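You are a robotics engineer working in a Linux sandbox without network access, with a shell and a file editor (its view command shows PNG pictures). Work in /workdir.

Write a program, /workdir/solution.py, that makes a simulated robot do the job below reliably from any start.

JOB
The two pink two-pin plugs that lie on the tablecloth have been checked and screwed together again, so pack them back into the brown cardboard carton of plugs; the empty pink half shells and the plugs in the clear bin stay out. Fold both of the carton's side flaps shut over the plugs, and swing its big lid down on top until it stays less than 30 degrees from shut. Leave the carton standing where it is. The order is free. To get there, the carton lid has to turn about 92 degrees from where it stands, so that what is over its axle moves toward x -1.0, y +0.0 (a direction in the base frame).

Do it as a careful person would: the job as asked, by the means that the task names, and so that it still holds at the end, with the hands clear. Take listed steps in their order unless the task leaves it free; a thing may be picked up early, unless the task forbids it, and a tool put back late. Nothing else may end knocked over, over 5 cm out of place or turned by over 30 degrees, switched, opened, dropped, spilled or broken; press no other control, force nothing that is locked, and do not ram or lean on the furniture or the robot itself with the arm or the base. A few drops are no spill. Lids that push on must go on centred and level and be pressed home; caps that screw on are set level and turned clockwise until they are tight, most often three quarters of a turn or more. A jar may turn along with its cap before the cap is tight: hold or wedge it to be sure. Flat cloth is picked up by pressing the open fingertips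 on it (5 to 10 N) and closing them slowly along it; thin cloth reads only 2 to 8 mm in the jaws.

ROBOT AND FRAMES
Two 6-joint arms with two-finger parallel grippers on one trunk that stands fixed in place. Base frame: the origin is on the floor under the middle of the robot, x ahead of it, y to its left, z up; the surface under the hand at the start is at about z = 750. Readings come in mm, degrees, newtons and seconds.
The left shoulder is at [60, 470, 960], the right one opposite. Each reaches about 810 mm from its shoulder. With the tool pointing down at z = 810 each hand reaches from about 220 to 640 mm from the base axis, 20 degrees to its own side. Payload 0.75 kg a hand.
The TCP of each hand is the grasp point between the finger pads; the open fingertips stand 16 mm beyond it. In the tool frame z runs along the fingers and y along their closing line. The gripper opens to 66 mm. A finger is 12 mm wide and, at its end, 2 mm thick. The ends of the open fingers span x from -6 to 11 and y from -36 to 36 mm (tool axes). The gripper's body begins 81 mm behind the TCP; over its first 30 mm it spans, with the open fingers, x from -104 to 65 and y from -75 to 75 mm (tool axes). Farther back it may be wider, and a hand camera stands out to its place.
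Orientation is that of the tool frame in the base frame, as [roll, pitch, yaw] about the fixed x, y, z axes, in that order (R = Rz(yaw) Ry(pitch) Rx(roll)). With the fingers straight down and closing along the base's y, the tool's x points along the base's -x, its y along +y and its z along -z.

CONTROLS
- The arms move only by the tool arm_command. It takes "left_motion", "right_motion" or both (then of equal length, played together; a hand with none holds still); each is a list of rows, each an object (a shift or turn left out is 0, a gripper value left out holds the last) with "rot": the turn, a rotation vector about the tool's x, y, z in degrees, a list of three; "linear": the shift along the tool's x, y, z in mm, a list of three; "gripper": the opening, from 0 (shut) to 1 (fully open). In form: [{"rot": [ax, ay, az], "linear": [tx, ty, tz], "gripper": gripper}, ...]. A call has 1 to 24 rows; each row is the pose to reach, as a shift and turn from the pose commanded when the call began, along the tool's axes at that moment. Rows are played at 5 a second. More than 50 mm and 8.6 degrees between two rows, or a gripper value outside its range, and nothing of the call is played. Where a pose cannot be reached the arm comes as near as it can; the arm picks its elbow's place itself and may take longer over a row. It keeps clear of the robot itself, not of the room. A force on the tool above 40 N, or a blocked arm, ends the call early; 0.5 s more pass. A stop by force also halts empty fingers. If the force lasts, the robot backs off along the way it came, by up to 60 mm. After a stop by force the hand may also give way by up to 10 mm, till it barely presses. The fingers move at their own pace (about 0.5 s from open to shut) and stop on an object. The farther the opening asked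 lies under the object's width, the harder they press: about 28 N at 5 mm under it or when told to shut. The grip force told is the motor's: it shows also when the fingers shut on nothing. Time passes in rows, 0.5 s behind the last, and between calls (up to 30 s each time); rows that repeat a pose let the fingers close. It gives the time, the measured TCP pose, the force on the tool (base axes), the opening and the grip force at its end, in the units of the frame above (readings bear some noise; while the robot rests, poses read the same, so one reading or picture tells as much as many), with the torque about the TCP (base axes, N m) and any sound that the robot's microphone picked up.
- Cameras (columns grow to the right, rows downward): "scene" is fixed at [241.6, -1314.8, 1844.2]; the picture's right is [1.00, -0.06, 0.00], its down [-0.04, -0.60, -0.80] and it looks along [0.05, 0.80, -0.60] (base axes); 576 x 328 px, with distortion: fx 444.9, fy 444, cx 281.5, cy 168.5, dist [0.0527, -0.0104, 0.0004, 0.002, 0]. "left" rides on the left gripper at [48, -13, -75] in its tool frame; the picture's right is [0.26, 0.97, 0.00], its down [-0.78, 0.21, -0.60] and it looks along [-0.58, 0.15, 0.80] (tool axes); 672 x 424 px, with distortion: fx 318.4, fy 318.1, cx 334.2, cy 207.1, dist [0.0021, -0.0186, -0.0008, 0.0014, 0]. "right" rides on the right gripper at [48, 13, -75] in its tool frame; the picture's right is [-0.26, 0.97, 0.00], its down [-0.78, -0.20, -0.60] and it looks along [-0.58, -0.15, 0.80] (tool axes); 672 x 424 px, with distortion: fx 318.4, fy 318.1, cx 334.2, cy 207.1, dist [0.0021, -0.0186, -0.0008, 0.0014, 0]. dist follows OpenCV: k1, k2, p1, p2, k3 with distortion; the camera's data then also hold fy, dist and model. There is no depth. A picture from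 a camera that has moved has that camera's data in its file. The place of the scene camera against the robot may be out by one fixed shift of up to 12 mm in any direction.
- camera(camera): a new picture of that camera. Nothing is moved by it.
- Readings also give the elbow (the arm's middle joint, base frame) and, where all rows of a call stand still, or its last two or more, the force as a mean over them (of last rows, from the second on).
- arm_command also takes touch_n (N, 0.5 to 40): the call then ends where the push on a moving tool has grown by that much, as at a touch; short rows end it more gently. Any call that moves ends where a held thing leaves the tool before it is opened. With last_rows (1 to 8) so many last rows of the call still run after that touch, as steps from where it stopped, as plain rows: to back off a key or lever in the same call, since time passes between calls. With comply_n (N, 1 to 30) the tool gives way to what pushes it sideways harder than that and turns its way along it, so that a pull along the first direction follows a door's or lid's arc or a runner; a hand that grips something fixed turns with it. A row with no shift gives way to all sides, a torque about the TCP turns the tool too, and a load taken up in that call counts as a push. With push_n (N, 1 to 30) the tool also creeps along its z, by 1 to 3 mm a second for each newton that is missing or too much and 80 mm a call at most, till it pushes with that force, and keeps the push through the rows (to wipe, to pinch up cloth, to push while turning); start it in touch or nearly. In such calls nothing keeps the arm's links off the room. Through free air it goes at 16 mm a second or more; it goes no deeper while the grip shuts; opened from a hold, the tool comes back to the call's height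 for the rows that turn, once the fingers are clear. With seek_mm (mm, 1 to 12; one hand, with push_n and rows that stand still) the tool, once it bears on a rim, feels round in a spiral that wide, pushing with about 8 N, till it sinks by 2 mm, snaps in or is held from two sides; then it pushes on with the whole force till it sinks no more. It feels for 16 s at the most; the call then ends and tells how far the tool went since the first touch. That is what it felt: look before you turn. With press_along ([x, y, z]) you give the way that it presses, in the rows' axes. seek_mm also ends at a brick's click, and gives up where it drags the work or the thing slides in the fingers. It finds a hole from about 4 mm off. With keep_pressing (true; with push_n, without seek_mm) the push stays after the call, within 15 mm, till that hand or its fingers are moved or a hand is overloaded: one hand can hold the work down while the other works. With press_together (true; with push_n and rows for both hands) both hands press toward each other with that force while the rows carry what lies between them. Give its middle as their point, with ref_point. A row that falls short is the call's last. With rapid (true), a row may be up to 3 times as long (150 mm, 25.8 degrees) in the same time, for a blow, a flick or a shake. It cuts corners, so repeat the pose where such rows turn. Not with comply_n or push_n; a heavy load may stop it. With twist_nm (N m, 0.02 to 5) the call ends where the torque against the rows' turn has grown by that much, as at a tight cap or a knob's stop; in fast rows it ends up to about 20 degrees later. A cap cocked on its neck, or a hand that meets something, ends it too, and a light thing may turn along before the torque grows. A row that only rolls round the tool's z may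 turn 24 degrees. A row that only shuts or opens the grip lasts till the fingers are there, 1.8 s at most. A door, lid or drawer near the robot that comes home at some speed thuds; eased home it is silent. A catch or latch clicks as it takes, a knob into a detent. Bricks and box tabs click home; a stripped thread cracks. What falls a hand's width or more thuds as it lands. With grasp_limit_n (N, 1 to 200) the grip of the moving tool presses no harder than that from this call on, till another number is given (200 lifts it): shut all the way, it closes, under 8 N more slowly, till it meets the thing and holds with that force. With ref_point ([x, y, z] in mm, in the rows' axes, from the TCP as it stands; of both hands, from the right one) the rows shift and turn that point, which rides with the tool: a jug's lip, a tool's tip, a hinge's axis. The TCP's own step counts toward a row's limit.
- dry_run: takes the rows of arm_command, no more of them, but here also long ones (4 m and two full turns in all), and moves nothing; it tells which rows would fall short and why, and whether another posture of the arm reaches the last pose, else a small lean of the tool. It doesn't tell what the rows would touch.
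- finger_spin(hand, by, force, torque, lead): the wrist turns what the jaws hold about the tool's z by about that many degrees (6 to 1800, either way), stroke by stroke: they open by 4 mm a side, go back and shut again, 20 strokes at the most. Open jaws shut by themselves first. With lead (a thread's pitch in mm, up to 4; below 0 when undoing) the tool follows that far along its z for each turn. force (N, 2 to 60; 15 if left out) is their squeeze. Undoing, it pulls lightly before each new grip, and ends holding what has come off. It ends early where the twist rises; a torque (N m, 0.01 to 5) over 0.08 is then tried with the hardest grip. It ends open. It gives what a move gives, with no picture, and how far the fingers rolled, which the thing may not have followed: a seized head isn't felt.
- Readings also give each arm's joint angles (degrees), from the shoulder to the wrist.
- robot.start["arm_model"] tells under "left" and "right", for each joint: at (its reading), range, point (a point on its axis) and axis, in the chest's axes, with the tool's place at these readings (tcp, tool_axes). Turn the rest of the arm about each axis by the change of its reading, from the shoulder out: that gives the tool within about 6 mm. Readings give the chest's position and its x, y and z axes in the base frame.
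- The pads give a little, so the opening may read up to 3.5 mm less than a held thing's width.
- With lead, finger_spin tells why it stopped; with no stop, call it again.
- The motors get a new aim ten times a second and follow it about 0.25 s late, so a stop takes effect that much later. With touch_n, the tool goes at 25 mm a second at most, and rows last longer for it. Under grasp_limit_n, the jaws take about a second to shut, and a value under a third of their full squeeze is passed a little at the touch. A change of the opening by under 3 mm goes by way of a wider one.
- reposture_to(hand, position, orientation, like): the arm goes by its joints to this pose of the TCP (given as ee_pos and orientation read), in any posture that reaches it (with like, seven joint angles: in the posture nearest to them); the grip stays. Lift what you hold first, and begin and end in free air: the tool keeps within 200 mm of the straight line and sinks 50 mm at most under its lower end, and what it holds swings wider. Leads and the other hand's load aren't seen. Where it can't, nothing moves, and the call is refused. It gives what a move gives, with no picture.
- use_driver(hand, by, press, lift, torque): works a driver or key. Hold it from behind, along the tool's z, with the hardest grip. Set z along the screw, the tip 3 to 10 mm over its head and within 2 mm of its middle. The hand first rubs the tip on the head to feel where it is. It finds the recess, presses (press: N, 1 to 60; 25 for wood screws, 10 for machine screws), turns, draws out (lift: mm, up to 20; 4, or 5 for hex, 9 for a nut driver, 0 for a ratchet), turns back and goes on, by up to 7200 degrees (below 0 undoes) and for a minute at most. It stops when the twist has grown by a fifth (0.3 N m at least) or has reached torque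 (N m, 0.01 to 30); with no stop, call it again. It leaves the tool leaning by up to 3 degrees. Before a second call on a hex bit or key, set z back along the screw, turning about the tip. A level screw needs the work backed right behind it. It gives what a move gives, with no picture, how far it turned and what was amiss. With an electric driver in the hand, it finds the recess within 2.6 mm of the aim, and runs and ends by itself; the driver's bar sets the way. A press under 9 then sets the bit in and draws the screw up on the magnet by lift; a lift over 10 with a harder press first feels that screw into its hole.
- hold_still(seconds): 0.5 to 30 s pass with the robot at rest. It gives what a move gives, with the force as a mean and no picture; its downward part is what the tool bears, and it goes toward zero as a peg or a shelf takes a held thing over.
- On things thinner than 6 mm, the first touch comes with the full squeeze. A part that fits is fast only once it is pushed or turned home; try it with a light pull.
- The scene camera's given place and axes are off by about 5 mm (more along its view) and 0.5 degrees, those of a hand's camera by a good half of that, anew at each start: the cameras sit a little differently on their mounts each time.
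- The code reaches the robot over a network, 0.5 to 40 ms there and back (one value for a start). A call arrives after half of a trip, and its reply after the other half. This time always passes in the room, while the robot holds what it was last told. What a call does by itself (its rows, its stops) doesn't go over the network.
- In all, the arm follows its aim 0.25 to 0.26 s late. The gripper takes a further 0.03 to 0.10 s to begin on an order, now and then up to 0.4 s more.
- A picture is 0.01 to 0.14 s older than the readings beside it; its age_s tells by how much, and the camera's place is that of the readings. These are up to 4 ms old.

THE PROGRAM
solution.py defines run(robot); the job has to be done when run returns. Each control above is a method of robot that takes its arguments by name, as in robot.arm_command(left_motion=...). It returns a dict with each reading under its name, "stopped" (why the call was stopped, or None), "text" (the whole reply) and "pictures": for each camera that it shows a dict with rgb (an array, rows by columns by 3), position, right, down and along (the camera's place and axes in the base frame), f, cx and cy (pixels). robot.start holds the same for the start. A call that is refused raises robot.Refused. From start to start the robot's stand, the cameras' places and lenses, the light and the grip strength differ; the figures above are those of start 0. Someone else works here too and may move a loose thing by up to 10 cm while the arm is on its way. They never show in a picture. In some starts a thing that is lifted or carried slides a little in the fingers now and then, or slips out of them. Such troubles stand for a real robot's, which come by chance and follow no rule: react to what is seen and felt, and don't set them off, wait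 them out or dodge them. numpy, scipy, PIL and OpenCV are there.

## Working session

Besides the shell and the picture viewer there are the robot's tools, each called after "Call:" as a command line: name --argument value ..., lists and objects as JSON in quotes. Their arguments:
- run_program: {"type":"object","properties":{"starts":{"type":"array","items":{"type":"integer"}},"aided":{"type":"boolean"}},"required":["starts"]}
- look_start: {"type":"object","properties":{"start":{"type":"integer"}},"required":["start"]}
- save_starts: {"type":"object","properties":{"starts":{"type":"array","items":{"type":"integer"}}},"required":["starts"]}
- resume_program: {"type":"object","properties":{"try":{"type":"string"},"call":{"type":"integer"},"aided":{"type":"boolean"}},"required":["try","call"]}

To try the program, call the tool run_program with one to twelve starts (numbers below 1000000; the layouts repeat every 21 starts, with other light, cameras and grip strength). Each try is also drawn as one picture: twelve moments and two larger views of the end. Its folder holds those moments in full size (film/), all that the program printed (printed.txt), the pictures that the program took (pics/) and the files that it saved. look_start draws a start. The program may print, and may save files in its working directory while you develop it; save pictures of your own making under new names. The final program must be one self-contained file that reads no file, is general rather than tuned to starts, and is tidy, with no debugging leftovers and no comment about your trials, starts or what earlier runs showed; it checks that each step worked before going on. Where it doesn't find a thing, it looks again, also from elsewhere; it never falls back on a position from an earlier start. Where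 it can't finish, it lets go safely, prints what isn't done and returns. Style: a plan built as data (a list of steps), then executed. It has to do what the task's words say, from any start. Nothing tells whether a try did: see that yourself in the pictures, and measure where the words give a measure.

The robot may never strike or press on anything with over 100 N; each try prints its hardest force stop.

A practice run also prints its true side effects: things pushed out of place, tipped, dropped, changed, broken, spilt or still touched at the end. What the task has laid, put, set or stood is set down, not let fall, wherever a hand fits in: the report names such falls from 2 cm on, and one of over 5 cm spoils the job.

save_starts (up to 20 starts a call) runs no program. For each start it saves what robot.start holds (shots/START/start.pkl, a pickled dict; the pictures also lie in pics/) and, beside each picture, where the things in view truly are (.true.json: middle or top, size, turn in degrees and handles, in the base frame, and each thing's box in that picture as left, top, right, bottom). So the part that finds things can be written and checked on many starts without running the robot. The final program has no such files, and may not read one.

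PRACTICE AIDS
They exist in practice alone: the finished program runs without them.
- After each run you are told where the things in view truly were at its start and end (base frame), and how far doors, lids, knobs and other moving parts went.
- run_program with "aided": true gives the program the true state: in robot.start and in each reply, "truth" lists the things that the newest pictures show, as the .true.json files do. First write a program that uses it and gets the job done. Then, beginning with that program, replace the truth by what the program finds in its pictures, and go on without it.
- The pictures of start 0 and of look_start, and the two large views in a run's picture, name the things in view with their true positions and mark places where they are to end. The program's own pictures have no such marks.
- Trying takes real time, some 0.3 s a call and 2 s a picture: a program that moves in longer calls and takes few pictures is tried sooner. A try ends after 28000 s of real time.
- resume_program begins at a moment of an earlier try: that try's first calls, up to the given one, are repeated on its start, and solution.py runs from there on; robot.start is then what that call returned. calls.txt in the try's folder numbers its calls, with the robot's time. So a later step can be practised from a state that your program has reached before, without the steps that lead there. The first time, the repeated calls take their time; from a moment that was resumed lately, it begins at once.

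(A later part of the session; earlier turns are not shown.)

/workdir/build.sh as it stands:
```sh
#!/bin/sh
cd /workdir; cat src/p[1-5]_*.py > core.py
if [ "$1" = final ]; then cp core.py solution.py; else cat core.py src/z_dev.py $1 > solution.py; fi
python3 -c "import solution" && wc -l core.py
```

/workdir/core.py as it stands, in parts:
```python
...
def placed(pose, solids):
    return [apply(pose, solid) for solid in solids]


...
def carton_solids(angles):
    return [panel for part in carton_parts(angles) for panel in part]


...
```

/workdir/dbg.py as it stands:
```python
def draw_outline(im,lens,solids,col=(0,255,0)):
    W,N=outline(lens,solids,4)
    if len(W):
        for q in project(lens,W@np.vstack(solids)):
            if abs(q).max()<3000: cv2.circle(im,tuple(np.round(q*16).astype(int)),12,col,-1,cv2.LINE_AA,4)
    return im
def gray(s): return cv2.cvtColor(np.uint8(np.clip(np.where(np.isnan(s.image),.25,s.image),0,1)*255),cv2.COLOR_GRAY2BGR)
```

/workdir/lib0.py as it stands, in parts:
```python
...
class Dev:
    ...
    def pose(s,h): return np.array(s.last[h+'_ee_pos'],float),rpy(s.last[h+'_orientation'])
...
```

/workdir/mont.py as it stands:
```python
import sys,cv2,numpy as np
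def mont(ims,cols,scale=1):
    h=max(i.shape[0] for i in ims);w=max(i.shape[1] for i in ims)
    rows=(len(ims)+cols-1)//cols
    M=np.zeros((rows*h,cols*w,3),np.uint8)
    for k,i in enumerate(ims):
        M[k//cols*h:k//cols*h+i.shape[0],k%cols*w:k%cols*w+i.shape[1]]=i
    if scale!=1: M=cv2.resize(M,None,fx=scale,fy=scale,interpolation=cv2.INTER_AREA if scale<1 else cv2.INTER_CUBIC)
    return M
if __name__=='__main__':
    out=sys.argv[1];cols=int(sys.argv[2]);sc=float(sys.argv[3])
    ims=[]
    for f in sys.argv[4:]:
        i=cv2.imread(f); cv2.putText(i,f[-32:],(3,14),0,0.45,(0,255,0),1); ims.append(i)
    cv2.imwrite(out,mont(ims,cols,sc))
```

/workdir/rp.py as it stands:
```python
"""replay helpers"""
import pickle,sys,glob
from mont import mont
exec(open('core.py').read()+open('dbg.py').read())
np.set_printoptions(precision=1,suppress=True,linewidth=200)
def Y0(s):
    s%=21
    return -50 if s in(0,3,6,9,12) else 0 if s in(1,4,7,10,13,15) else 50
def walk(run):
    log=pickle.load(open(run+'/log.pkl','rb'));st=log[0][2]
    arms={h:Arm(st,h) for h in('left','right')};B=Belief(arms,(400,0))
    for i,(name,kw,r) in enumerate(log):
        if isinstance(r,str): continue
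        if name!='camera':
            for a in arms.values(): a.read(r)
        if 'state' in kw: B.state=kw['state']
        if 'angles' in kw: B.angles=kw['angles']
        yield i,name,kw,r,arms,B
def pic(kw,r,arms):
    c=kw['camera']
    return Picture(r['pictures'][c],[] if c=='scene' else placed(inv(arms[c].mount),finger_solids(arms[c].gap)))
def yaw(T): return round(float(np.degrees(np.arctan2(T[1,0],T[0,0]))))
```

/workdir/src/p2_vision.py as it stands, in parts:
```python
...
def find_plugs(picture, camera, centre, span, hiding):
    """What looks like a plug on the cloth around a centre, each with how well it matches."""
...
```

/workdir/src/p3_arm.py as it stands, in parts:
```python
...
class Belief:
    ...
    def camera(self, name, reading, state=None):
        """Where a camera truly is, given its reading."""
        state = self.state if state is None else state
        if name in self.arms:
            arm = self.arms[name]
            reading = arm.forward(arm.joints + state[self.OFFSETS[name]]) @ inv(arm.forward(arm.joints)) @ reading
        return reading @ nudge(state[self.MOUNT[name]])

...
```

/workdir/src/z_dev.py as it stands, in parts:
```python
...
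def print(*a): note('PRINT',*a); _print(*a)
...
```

```bash
cd /workdir && cat src/p5_steps.py src/z_dev.py
```

```text
# ---------------------------------------------------------------- the steps

# Where to look for plugs, from the carton's middle.
SEARCH_SPOTS = [(-60, -220), (-60, 220), (-170, -60), (-170, 60), (60, -200), (60, 200),
                (-170, -260), (-170, 260), (0, -370), (0, 370)]
GRASP_AHEAD = 13      # the fingertips' place along a plug, from its middle toward the pins
SLOT_X = -19          # a packed plug's middle, over the row along the front wall


def find_carton(job):
    """Find the carton on the table, and move both hands to where they watch it."""
    def found():
        return any(job.see_carton(name, span=400) for name in ("scene", "left", "right"))

    for ahead in (None, 250, 380):
        for arm in job.arms.values() if ahead else ():
            job.travel(arm, fingertips((ahead, arm.side * 260, TABLE + 300), -arm.side * 40))
        if found():
            for arm in job.arms.values():
                job.rest(arm)
            return
    raise Mishap("no camera shows the carton")


def gauge_arm(job, name):
    """Learn how the arm's readings are off, from views of the carton with the wrist turned differently."""
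    job.study_carton(job.arms[name], WATCH_VIEWS[:1] + CLOSE_VIEWS, times=6)


def search_cloth(job):
    """Look over the cloth until plugs show, beginning where one was seen last."""
    spots = [apply(job.belief.carton, (*spot, 0)) for spot in SEARCH_SPOTS]
    for spot in [plug.pose[:3, 3] for plug in job.loose[:1]] + spots:
        arm = min(job.arms.values(), key=lambda arm: norm(spot - arm.shoulder))
        for pose in job.viewpoints(arm, spot, [(380, 20, 0, 0), (380, 45, 10, 10), (380, 90, 0, 0)], 0.15)[:1]:
            job.visit(arm, pose)
            job.loose = job.see_plugs(arm, spot, 250, 0.4)
            if job.loose:
                return job.loose
    return []


def grasp_options(job, plug):
    """Ways to take a plug by its sides: look from behind, stand over it, close on it."""
    for arm, flip, lean, tilt, gap in product(job.arms.values(), (0, 180), (20, 12, 26, 0, -10, -20), (0, -10, 10),
                                              (OPEN, plug.lie.width + 22, plug.lie.width + 12)):
        grasp = plug.pose @ fingertips((GRASP_AHEAD * (lean + 36) / 54, 0, 3 + lean / 5 if lean > 0 else 3 - lean / 10), flip, lean, tilt)
        cost = abs(lean - 20) / 8 + abs(tilt) / 2 + (OPEN - gap) / 8 + flip / 90
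        yield Option(cost, arm, [grasp @ shift(25, 0, -80), shift(z=30) @ grasp, grasp], gap)


def pick_up(job):
    """Take a loose plug, after a last look at it from just above. Returns the arm that holds it."""
    plug = job.loose[0]
    for _ in range(ATTEMPTS):
        option = job.choose(grasp_options(job, plug), job.obstacles(plugs=job.loose[1:]))
        arm = option.arm
        job.visit(arm, option.poses[0])
        if arm.gap < OPEN - 4:
            job.grip(arm, OPEN)
        planned, seen = plug, job.see_plugs(arm, plug.pose[:3, 3], 110, 0.5)
        if not seen or apart(planned.pose, seen[0].pose)[0] > 45:
            raise Mishap("the plug is not where it was")
        plug = job.loose[0] = seen[0]
        distance, angle = apart(planned.pose, plug.pose)
        if distance < 10 and angle < 12 and plug.lie is planned.lie:
            break
    else:
        raise Mishap("the plug is not made out clearly")
    _, above, grasp = [plug.pose @ inv(planned.pose) @ pose for pose in option.poses]
    if option.gap < OPEN:
        job.grip(arm, option.gap)
    job.line(arm, [above], 15)
    job.settle(arm, above)
    job.line(arm, [shift(z=14) @ grasp], 7)
    friction = arm.upward_force
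    job.line(arm, [grasp], 4)
    if job.tool(arm)[2, 3] > grasp[2, 3] + 7:
        job.line(arm, [above], 10)
        raise Mishap("the fingers came down on something")
    if arm.upward_force > friction + 5:      # pressed on the cloth, the fingers would drag as they shut
        job.line(arm, [shift(z=2) @ job.tool(arm)], 4)
    job.grip(arm, 0)
    if not -6 < arm.gap - plug.lie.width < 3:
        job.grip(arm, option.gap)
        job.line(arm, [above], 10)
        raise Mishap("the fingers did not close on the plug's sides")
    in_hand = inv(job.tool(arm)) @ job.loose.pop(0).pose
    arm.held = Plug(shift(y=-in_hand[1, 3]) @ in_hand, plug.lie)
    arm.taken_from = grasp
    job.line(arm, [above], 10)
    return arm


def packing_options(job, arm, slot):
    """Ways to lay the held plug on the row: come in over the front wall, stand over the place, go down."""
    for x, y, yaw, ahead, aside in product((SLOT_X, SLOT_X + 6, SLOT_X + 14), range(-48, 49, 4), (0, 180),
                                           (0, 5, 10, -7, 16, 24), (0, 6, -6, 12, -12, 22, -22)):
        lying = shift(x, y, ROW_TOP) @ turn(x=aside) @ turn(y=-ahead) @ turn(z=yaw)
        sunk = ROW_TOP - apply(lying, np.vstack(arm.held.lie.solids))[:, 2].min()
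        tool = job.belief.carton @ shift(z=sunk) @ lying @ inv(arm.held.pose)
        cost = abs(y - slot) / 8 + (x - SLOT_X) / 5 + abs(ahead) / 5 + abs(aside) / 6 + yaw / 60
        poses = [shift(-50, 0, 72) @ tool, shift(z=60) @ tool, shift(z=30) @ tool, tool]
        yield Option(cost, arm, poses, arm.held.lie.width + 9)


def set_down(job, arm, slot):
    """Lay the held plug on the row in the carton and draw the fingers out."""
    option = job.approach(lambda: job.choose(packing_options(job, arm, slot), job.obstacles(), enough=9))
    _, above, _, down = option.poses
    job.line(arm, [above], 15)
    job.settle(arm, above)
    job.line(arm, [shift(z=-3) @ down], 7)
    if job.tool(arm)[2, 3] > down[2, 3] + 22:
        job.line(arm, [above], 10)
        raise Mishap("the plug came down on something")
    job.packed.append(Plug(inv(job.belief.carton) @ job.tool(arm) @ arm.held.pose, arm.held.lie))
    arm.held = None
    job.grip(arm, option.gap)
    job.line(arm, [above], 10)


def pack_plug(job, slot):
    """Move one plug from the cloth into the carton."""
    holding = [arm for arm in job.arms.values() if arm.held]
    if holding or search_cloth(job):
        set_down(job, holding[0] if holding else pick_up(job), slot)
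    elif job.slipped:
        job.slipped -= 1
        print("A plug slipped out above the carton and is not on the cloth, so it is taken to lie inside.")
    else:
        raise Mishap("no loose plug is to be seen")


def folding_options(job, flap):
    """Ways to push a flap in from outside with shut fingers and to press it down."""
    side = FLAP_SIDE[flap]
    stroke = [(-45, 75), (-45, 30), (15, 25), (28, 12), (28, -6)]      # inside the hinge, above the rim
    for arm, x, ahead, inward in product(job.arms.values(), (-9, -20, -30), (8, 18, 0), (15, 25, 35)):
        poses = [job.belief.carton @ fingertips((x, side * (HALF_WIDTH - inside), RIM + above), -side * 90, ahead,
                                                -side * inward) for inside, above in stroke]
        yield Option(abs(x + 9) / 8 + abs(ahead - 8) / 8 + (inward - 15) / 6 + 20 * (arm.side != side), arm, poses, 0)


def fold_flap(job, flap):
    """Fold one side flap down; the fingertips must meet it at the height of the rim."""
    option = job.approach(lambda: job.choose(folding_options(job, flap), job.obstacles(slice(LID, LID + 1)), enough=20))
    arm = option.arm
    job.line(arm, option.poses[1:2], 12)
    job.line(arm, option.poses[2:-1], 6)
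    job.line(arm, option.poses[-1:], 1.5)
    pressed_to = apply(inv(job.belief.carton) @ job.tool(arm), (0, 0, TIP))[2] - RIM
    job.belief.angles[flap] = 0
    job.line(arm, [shift(z=60) @ option.poses[-1]], 12)
    job.rest(arm)
    job.study_carton(arm, WATCH_VIEWS + CLOSE_VIEWS, worked=flap)
    if pressed_to > 9 or job.belief.angles[flap] > 25:
        raise Mishap("the flap is not down")


def shutting_options(job):
    """Ways to reach behind the lid with shut fingers and to follow its arc down."""
    start = max(job.belief.angles[LID], 60) + 20
    for arm, y, ahead, inward in product(job.arms.values(), (50, 65, 30), (5, 15, 25), (35, 45, 55)):
        radius = 85 if arm.side > 0 else 80
        poses = [job.belief.carton @ fingertips(on_lid(angle, radius, arm.side * y, -4), -arm.side * 90, ahead,
                                                -arm.side * inward) for angle in np.linspace(start, 8, 14)]
        above = shift(0, arm.side * 25, 60) @ poses[0]
        far = norm(poses[0][:3, 3] - arm.shoulder)
        yield Option(abs(y - 50) / 10 + (ahead - 5) / 5 + (inward - 35) / 6 + far / 40, arm, [above] + poses, 0)


def shut_lid(job):
    """Swing the lid down onto the flaps, then measure its angle in a picture."""
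    option = job.approach(lambda: job.choose(shutting_options(job), job.obstacles(slice(LID))))
    arm = option.arm
    job.line(arm, option.poses[1:2], 12)
    job.line(arm, option.poses[2:-2], 7)
    job.line(arm, option.poses[-2:], 3)
    job.belief.angles[LID] = 15
    job.line(arm, [shift(z=60) @ option.poses[-1]], 12)
    job.rest(arm)
    job.study_carton(arm, WATCH_VIEWS + CLOSE_VIEWS, worked=LID)
    if job.belief.angles[LID] > 24:
        raise Mishap(f"the lid stands {job.belief.angles[LID]:.0f} degrees open")


def withdraw(job):
    """Set down a plug that is still held where it was taken from, and move both hands clear."""
    for arm in job.arms.values():
        if arm.held:
            above = shift(z=40) @ arm.taken_from
            job.visit(arm, above)
            job.line(arm, [arm.taken_from], 7)
            arm.held = None
            job.grip(arm, OPEN)
            job.line(arm, [above], 10)
    for arm in job.arms.values():
        job.rest(arm)


Step = namedtuple("Step", "name action arguments")
PLAN = [
    Step("find the carton", find_carton, ()),
    Step("gauge the left arm", gauge_arm, ("left",)),
    Step("gauge the right arm", gauge_arm, ("right",)),
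    Step("pack the first plug", pack_plug, (24,)),
    Step("pack the second plug", pack_plug, (-28,)),
    Step("fold the narrow flap", fold_flap, (NARROW,)),
    Step("fold the wide flap", fold_flap, (WIDE,)),
    Step("shut the lid", shut_lid, ()),
    Step("move the hands clear", withdraw, ()),
]


def carry_out(job, step):
    """Try a step until it has worked, a few times at most."""
    for _ in range(ATTEMPTS + 2):
        try:
            step.action(job, *step.arguments)
            return True
        except (Mishap, job.robot.Refused) as problem:
            print(f"{step.name}: {problem}")
    return False


def run(robot):
    job = Job(robot)
    for number, step in enumerate(PLAN):
        if not carry_out(job, step):
            carry_out(job, PLAN[-1])
            print("Not done:", ", ".join(step.name for step in PLAN[number:-1] or [step]))
            return
    print("Done: both plugs are packed, the flaps are folded and the lid is shut.")


# ======================= development wrapper =======================
import pickle, traceback, time
np.set_printoptions(precision=1, suppress=True, linewidth=200)
_LOG=[]; _TXT=[]
def note(*a): _TXT.append(' '.join(str(x) for x in a))
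def _truth(r):
    t=r.get('truth')
    if isinstance(t,dict): t=t.get('things',t)
    return t or []
class Spy:
    def __init__(s,robot): s.r=robot; s.start=robot.start; s.Refused=robot.Refused; s.last=robot.start; _LOG.append(('start',{},robot.start)); s.m=''
    def __getattr__(s,name):
        def call(**kw):
            try: r=getattr(s.r,name)(**kw)
            except s.Refused as e: note('REFUSED',name,e); _LOG.append((name,kw,str(e))); raise
            _LOG.append((name,kw,r))
            if name!='camera':
                s.last=r
                odd=[l for l in r['text'].split('\n') if 'reach' in l or 'short' in l or 'sound' in l.lower() or 'heard' in l]
                if r['stopped'] or odd: note('  #%d'%(len(_LOG)-1),'STOP',r['stopped'],odd)
            t=_truth(r)
            if t:
                m=str({x['name'].replace('carton ','')[:6]:x['now'] for x in t if 'now' in x})+str([x['pivot'] for x in t if x['name']=='carton lid'])+str([(x['centre'],x['yaw'],x.get('tilt')) for x in t if x['name']=='plug cover'])
                if m!=s.m: note('      truth',m)
                s.m=m
            return r
        return call
def _wrap(cls,name,after):
    f=getattr(cls,name)
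    def g(self,*a,**k):
        r=f(self,*a,**k); after(self,r,*a,**k); return r
    setattr(cls,name,g)
def _yaw(T): return round(float(np.degrees(np.arctan2(T[1,0],T[0,0]))))
def _tip(job,arm): return apply(job.tool(arm),(0,0,TIP))
def _mv(kind):
    def after(job,r,arm,p,*a):
        p=p[-1] if isinstance(p,list) else p
        note(f'#{len(_LOG)-1} t{job.robot.last["clock"]:.0f}',kind,arm.name,'tip',_tip(job,arm),'err',job.tool(arm)[:3,3]-p[:3,3],'q',np.round(arm.joints).astype(int),'F',job.robot.last[arm.name+'_force'])
    return after
for _k in('line','settle','travel'): _wrap(Job,_k,_mv(_k))
_wrap(Job,'grip',lambda job,r,arm,gap:note(f'#{len(_LOG)-1} grip',arm.name,gap,'->',arm.gap))
def _sc(B,r,name,*a,**k):
    note(f'#{len(_LOG)-1} see',name,r,f'q{B.last[0].share:.2f} n{B.last[0].count}',np.array(getattr(B,'surprise',0)),'C',B.state[:4],'fit',B.last[2],'off',B.state[B.OFFSETS[name]] if name!='scene' else '',k or '')
    _LOG[-1][1].update(state=B.state.copy(),last=(B.last[1],B.last[2]),result=r)
_wrap(Belief,'see',_sc)
def _sp(job,r,arm,centre,span,least):
    note(f'#{len(_LOG)-1} plugs',[(round(float(c),2),p.lie.width,np.round(p.pose[:2,3]).astype(int).tolist(),_yaw(p.pose)) for c,p in job.last_found])
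    _LOG[-1][1].update(state=job.belief.state.copy(),angles=job.belief.angles.copy(),centre=centre,span=span,found=[(c,p.pose,p.lie.width) for c,p in job.last_found])
_wrap(Job,'see_plugs',_sp)
def _ch(job,o,options,obstacles,**k):
    T=inv(job.belief.carton)@o.poses[-1]
    note('choose',o.arm.name,f'cost {o.cost:.1f} gap {o.gap} room {min(room(p,job.hulls(o.arm,o.gap),obstacles) for p in o.poses):.1f}','tip(C)',apply(T,(0,0,TIP)),'z',np.round(T[:3,2],2).tolist(),'bend',round(min(job.joints_for(o.arm,p)[2] for p in o.poses)))
_wrap(Job,'choose',_ch)
_carry=carry_out
def carry_out(job,step):
    note('==',step.name); return _carry(job,step)
_print=print
def print(*a): note('PRINT',*a); _print(*a)
_run=run
def run(robot):
    try: _run(Spy(robot))
    except Exception: print(traceback.format_exc()[-1500:])
    finally:
        open('notes.txt','w').write('\n'.join(_TXT)+'\n'); pickle.dump(_LOG,open('log.pkl','wb'))
```

```bash
cd /workdir && cat > t12.py <<'EOF'
from rp import *
import rp
for run in sys.argv[1:]:
  s=int(run.split('start')[1].strip('/'))
  for i,name,kw,r,arms,B in walk(run):
    if 'found' in kw:
        p=pic(kw,r,arms);cam=B.camera(kw['camera'],p.reading);c=np.r_[kw['centre'][:2],B.state[2]]
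        old=rp.match_plug;out=[]
        def mp(sg,n):
            r=old(sg,n);out.append((np.round(r[1].pose[:2,3]-(0,Y0(s)-222)).astype(int).tolist(),yaw(r[1].pose),np.round([m[0] for m in mp.all],2).tolist()));return r
        rp.match_plug=mp;find_plugs(p,cam,c,kw['span'],placed(B.carton,carton_solids(B.angles)));rp.match_plug=old
        print(s,i,kw['span'],out)
EOF
ls runs; python3 t12.py runs/008_start4
```

```text
003_start4
004_start4
005_start4
006_start14
006_start3
006_start4
007_start3
007_start8
008_start4
009_start3
009_start4
4 23 250 [([450, -2], 90, [0.53, 0.43, 0.45, 0.39]), ([350, -1], 88, [0.62, 0.45, 0.5, 0.44])]
4 25 110 [([352, 3], 90, [0.6, 0.42, 0.32, 0.3])]
4 27 110 [([443, -3], -78, [0.11, 0.12, 0.07, 0.1]), ([352, 2], 90, [0.64, 0.43, 0.32, 0.35])]
4 38 250 [([451, -2], 90, [0.5, 0.4, 0.43, 0.36]), ([345, -1], 86, [0.58, 0.44, 0.47, 0.43])]
4 40 110 [([346, 3], 88, [0.57, 0.4, 0.32, 0.29])]
4 42 110 [([450, -9], -166, [0.07, 0.07, 0.03, 0.05]), ([346, 3], 86, [0.61, 0.42, 0.29, 0.32])]
4 50 250 [([450, -3], 90, [0.5, 0.41, 0.43, 0.36]), ([344, 0], 84, [0.58, 0.44, 0.47, 0.43])]
4 52 110 [([346, 4], 86, [0.6, 0.42, 0.3, 0.31])]
4 54 110 [([439, -2], -64, [0.09, 0.09, 0.05, 0.06]), ([345, 4], 86, [0.64, 0.44, 0.31, 0.35])]
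4 71 250 [([669, -19], 20, [0.17, 0.17, 0.14, 0.14]), ([449, 0], 90, [0.59, 0.45, 0.47, 0.43])]
4 74 110 [([451, 5], 90, [0.66, 0.43, 0.33, 0.36])]
```

```bash
cd /workdir && sed -i 's/job.see_plugs(arm, spot, 250, 0.4)/job.see_plugs(arm, spot, 250, 0.32)/; s/job.see_plugs(arm, plug.pose\[:3, 3\], 110, 0.5)/job.see_plugs(arm, plug.pose[:3, 3], 110, 0.4)/' src/p5_steps.py && ./build.sh
```

```text
978 core.py
```

Call:
run_program --starts '[21,22,23]' --aided true

```text
start 21: the program ran to its end; ended at 180 s after 102 calls; force stops 0; side effects: none; picture: runs/010_start21/film.png
truly, at the start (base frame, mm): upper-row plug middle [450.0, -272.0, 754.0], turned 0.0 degrees; upper-row plug middle [350.0, -272.0, 754.0], turned 0.0 degrees; narrow carton flap middle [454.0, -147.0, 863.0], turned to 103.2 degrees (shut 0.0, open 120.0); wide carton flap middle [453.0, 49.0, 868.0], turned to 105.4 degrees (shut 0.0, open 120.0); carton lid middle [528.0, -47.0, 900.0], turned to 106.6 degrees (shut 0.0, open 150.0); carton lock tab middle [391.0, -59.0, 843.0], turned to 165.1 degrees (shut 0.0, open 120.0); new pink plug middle [430.0, -124.0, 795.0], turned -90.0 degrees; new pink plug middle [429.0, 18.0, 795.0], turned -90.0 degrees; new pink plug middle [430.0, -95.0, 795.0], turned -90.0 degrees; new pink plug middle [429.0, -10.0, 795.0], turned -90.0 degrees; new pink plug middle [430.0, -66.0, 795.0], turned -90.0 degrees; plug cover middle [350.0, -272.0, 762.0], turned 0.0 degrees; plug pin middle [344.0, -249.0, 757.0], turned 0.0 degrees; new pink plug middle [429.0, -38.0, 795.0], turned -90.0 degrees; plug pin middle [356.0, -249.0, 757.0], turned 0.0 degrees; cardboard divider middle [453.0, -51.0, 786.0], turned -90.0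 degrees
truly, at the end (base frame, mm): upper-row plug middle [468.0, -81.0, 800.0], turned -90.0 degrees; narrow carton flap middle [456.0, -118.0, 842.0], turned to -0.0 degrees (shut 0.0, open 120.0); wide carton flap middle [455.0, 16.0, 842.0], turned to -0.0 degrees (shut 0.0, open 120.0); carton lid middle [455.0, -46.0, 858.0], turned to 13.3 degrees (shut 0.0, open 150.0); carton lock tab middle [393.0, -58.0, 843.0], turned to 165.1 degrees (shut 0.0, open 120.0); new pink plug middle [432.0, -122.0, 795.0], turned -90.0 degrees; new pink plug middle [431.0, 20.0, 795.0], turned -90.0 degrees; new pink plug middle [433.0, -93.0, 795.0], turned -90.0 degrees; new pink plug middle [432.0, -8.0, 795.0], turned -90.0 degrees; new pink plug middle [432.0, -64.0, 795.0], turned -90.0 degrees; new pink plug middle [432.0, -36.0, 795.0], turned -90.0 degrees; plug cover middle [471.0, -81.0, 807.0], turned -90.0 degrees; plug cover middle [469.0, -26.0, 807.0], turned -89.0 degrees; cardboard divider middle [456.0, -49.0, 786.0], turned -90.0 degrees; plug carton middle [456.0, -49.0, 796.0], turned -90.0 degrees
truly, parts that move: narrow carton flap turns from 0 (shut) to 120 (open) degrees: 103.2 at the start, -0 to 103.2 on the way, -0 at the end; wide carton flap turns from 0 (shut) to 120 (open) degrees: 105.4 at the start, -0 to 105.4 on the way, -0 at the end; carton lid turns from 0 (shut) to 150 (open) degrees: 106.6 at the start, 13.1 to 106.7 on the way, 13.3 at the end; carton lock tab turns from 0 (shut) to 120 (open) degrees: 165.1 at the start, 165.1 to 165.1 on the way, 165.1 at the end
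Done: both plugs are packed, the flaps are folded and the lid is shut.

start 22: the program ran to its end; ended at 172 s after 97 calls; force stops 0; side effects: none; picture: runs/010_start22/film.png
truly, at the start (base frame, mm): upper-row plug middle [450.0, -222.0, 754.0], turned 0.0 degrees; upper-row plug middle [350.0, -222.0, 754.0], turned 0.0 degrees; narrow carton flap middle [454.0, -97.0, 863.0], turned to 103.2 degrees (shut 0.0, open 120.0); wide carton flap middle [453.0, 99.0, 868.0], turned to 105.4 degrees (shut 0.0, open 120.0); carton lid middle [528.0, 2.0, 900.0], turned to 106.6 degrees (shut 0.0, open 150.0); carton lock tab middle [391.0, -9.0, 843.0], turned to 165.1 degrees (shut 0.0, open 120.0); new pink plug middle [430.0, -74.0, 795.0], turned -90.0 degrees; new pink plug middle [429.0, 68.0, 795.0], turned -90.0 degrees; plug cover middle [350.0, -222.0, 762.0], turned 0.0 degrees; new pink plug middle [429.0, 40.0, 795.0], turned -90.0 degrees; new pink plug middle [430.0, -45.0, 795.0], turned -90.0 degrees; case screw middle [350.0, -220.0, 758.0], turned 0.0 degrees; plug pin middle [344.0, -199.0, 757.0], turned 0.0 degrees; plug pin middle [356.0, -199.0, 757.0], turned 0.0 degrees; new pink plug middle [429.0, 12.0, 795.0], turned -90.0 degrees; new pink plug middle [430.0, -16.0, 795.0], turned -90.0 degrees
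truly, at the end (base frame, mm): narrow carton flap middle [456.0, -69.0, 842.0], turned to -0.0 degrees (shut 0.0, open 120.0); wide carton flap middle [455.0, 65.0, 842.0], turned to -0.0 degrees (shut 0.0, open 120.0); carton lid middle [455.0, 3.0, 858.0], turned to 13.3 degrees (shut 0.0, open 150.0); carton lock tab middle [393.0, -8.0, 843.0], turned to 165.1 degrees (shut 0.0, open 120.0); new pink plug middle [431.0, 70.0, 795.0], turned -90.0 degrees; new pink plug middle [432.0, -73.0, 795.0], turned -90.0 degrees; plug cover middle [437.0, 24.0, 815.0], turned -89.0 degrees; new pink plug middle [432.0, 41.0, 795.0], turned -90.0 degrees; new pink plug middle [432.0, -44.0, 795.0], turned -90.0 degrees; new pink plug middle [431.0, 13.0, 795.0], turned -90.0 degrees; new pink plug middle [432.0, -16.0, 795.0], turned -90.0 degrees; plug carton middle [456.0, 1.0, 796.0], turned -90.0 degrees
truly, parts that move: narrow carton flap turns from 0 (shut) to 120 (open) degrees: 103.2 at the start, -0 to 103.2 on the way, -0 at the end; wide carton flap turns from 0 (shut) to 120 (open) degrees: 105.4 at the start, -0 to 105.4 on the way, -0 at the end; carton lid turns from 0 (shut) to 150 (open) degrees: 106.6 at the start, 13.1 to 106.7 on the way, 13.3 at the end; carton lock tab turns from 0 (shut) to 120 (open) degrees: 165.1 at the start, 165.1 to 165.1 on the way, 165.1 at the end
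Done: both plugs are packed, the flaps are folded and the lid is shut.

start 23: the program ran to its end; ended at 181 s after 99 calls; force stops 0; side effects: none; picture: runs/010_start23/film.png
truly, at the start (base frame, mm): upper-row plug middle [450.0, -172.0, 754.0], turned 0.0 degrees; upper-row plug middle [350.0, -172.0, 754.0], turned 0.0 degrees; narrow carton flap middle [454.0, -47.0, 863.0], turned to 103.2 degrees (shut 0.0, open 120.0); wide carton flap middle [453.0, 149.0, 868.0], turned to 105.4 degrees (shut 0.0, open 120.0); carton lid middle [528.0, 53.0, 900.0], turned to 106.6 degrees (shut 0.0, open 150.0); carton lock tab middle [391.0, 41.0, 843.0], turned to 165.1 degrees (shut 0.0, open 120.0); new pink plug middle [429.0, 118.0, 795.0], turned -90.0 degrees; new pink plug middle [429.0, 90.0, 795.0], turned -90.0 degrees; new pink plug middle [429.0, 62.0, 795.0], turned -90.0 degrees; plug cover middle [350.0, -172.0, 762.0], turned 0.0 degrees; plug pin middle [344.0, -149.0, 757.0], turned 0.0 degrees; new pink plug middle [430.0, -24.0, 795.0], turned -90.0 degrees; new pink plug middle [430.0, 34.0, 795.0], turned -90.0 degrees; plug pin middle [356.0, -149.0, 757.0], turned 0.0 degrees; new pink plug middle [430.0, 5.0, 795.0], turned -90.0 degrees; cardboard divider middle [453.0, 49.0, 786.0], turned -90.0 degrees
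truly, at the end (base frame, mm): upper-row plug middle [436.0, 18.0, 807.0], turned -90.0 degrees; narrow carton flap middle [455.0, -20.0, 842.0], turned to -0.0 degrees (shut 0.0, open 120.0); wide carton flap middle [454.0, 114.0, 842.0], turned to -0.0 degrees (shut 0.0, open 120.0); carton lid middle [454.0, 52.0, 858.0], turned to 13.3 degrees (shut 0.0, open 150.0); carton lock tab middle [392.0, 41.0, 843.0], turned to 165.1 degrees (shut 0.0, open 120.0); new pink plug middle [431.0, -24.0, 795.0], turned -90.0 degrees; new pink plug middle [430.0, 118.0, 795.0], turned -90.0 degrees; plug cover middle [436.0, 18.0, 815.0], turned -90.0 degrees; new pink plug middle [431.0, 5.0, 795.0], turned -90.0 degrees; new pink plug middle [430.0, 90.0, 795.0], turned -90.0 degrees; new pink plug middle [430.0, 34.0, 795.0], turned -90.0 degrees; new pink plug middle [431.0, 63.0, 795.0], turned -90.0 degrees; plug carton middle [455.0, 50.0, 796.0], turned -90.0 degrees
truly, parts that move: narrow carton flap turns from 0 (shut) to 120 (open) degrees: 103.2 at the start, -0 to 103.7 on the way, -0 at the end; wide carton flap turns from 0 (shut) to 120 (open) degrees: 105.4 at the start, -0 to 105.4 on the way, -0 at the end; carton lid turns from 0 (shut) to 150 (open) degrees: 106.6 at the start, 13.1 to 106.7 on the way, 13.3 at the end; carton lock tab turns from 0 (shut) to 120 (open) degrees: 165.1 at the start, 165.1 to 165.1 on the way, 165.1 at the end
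Done: both plugs are packed, the flaps are folded and the lid is shut.
```

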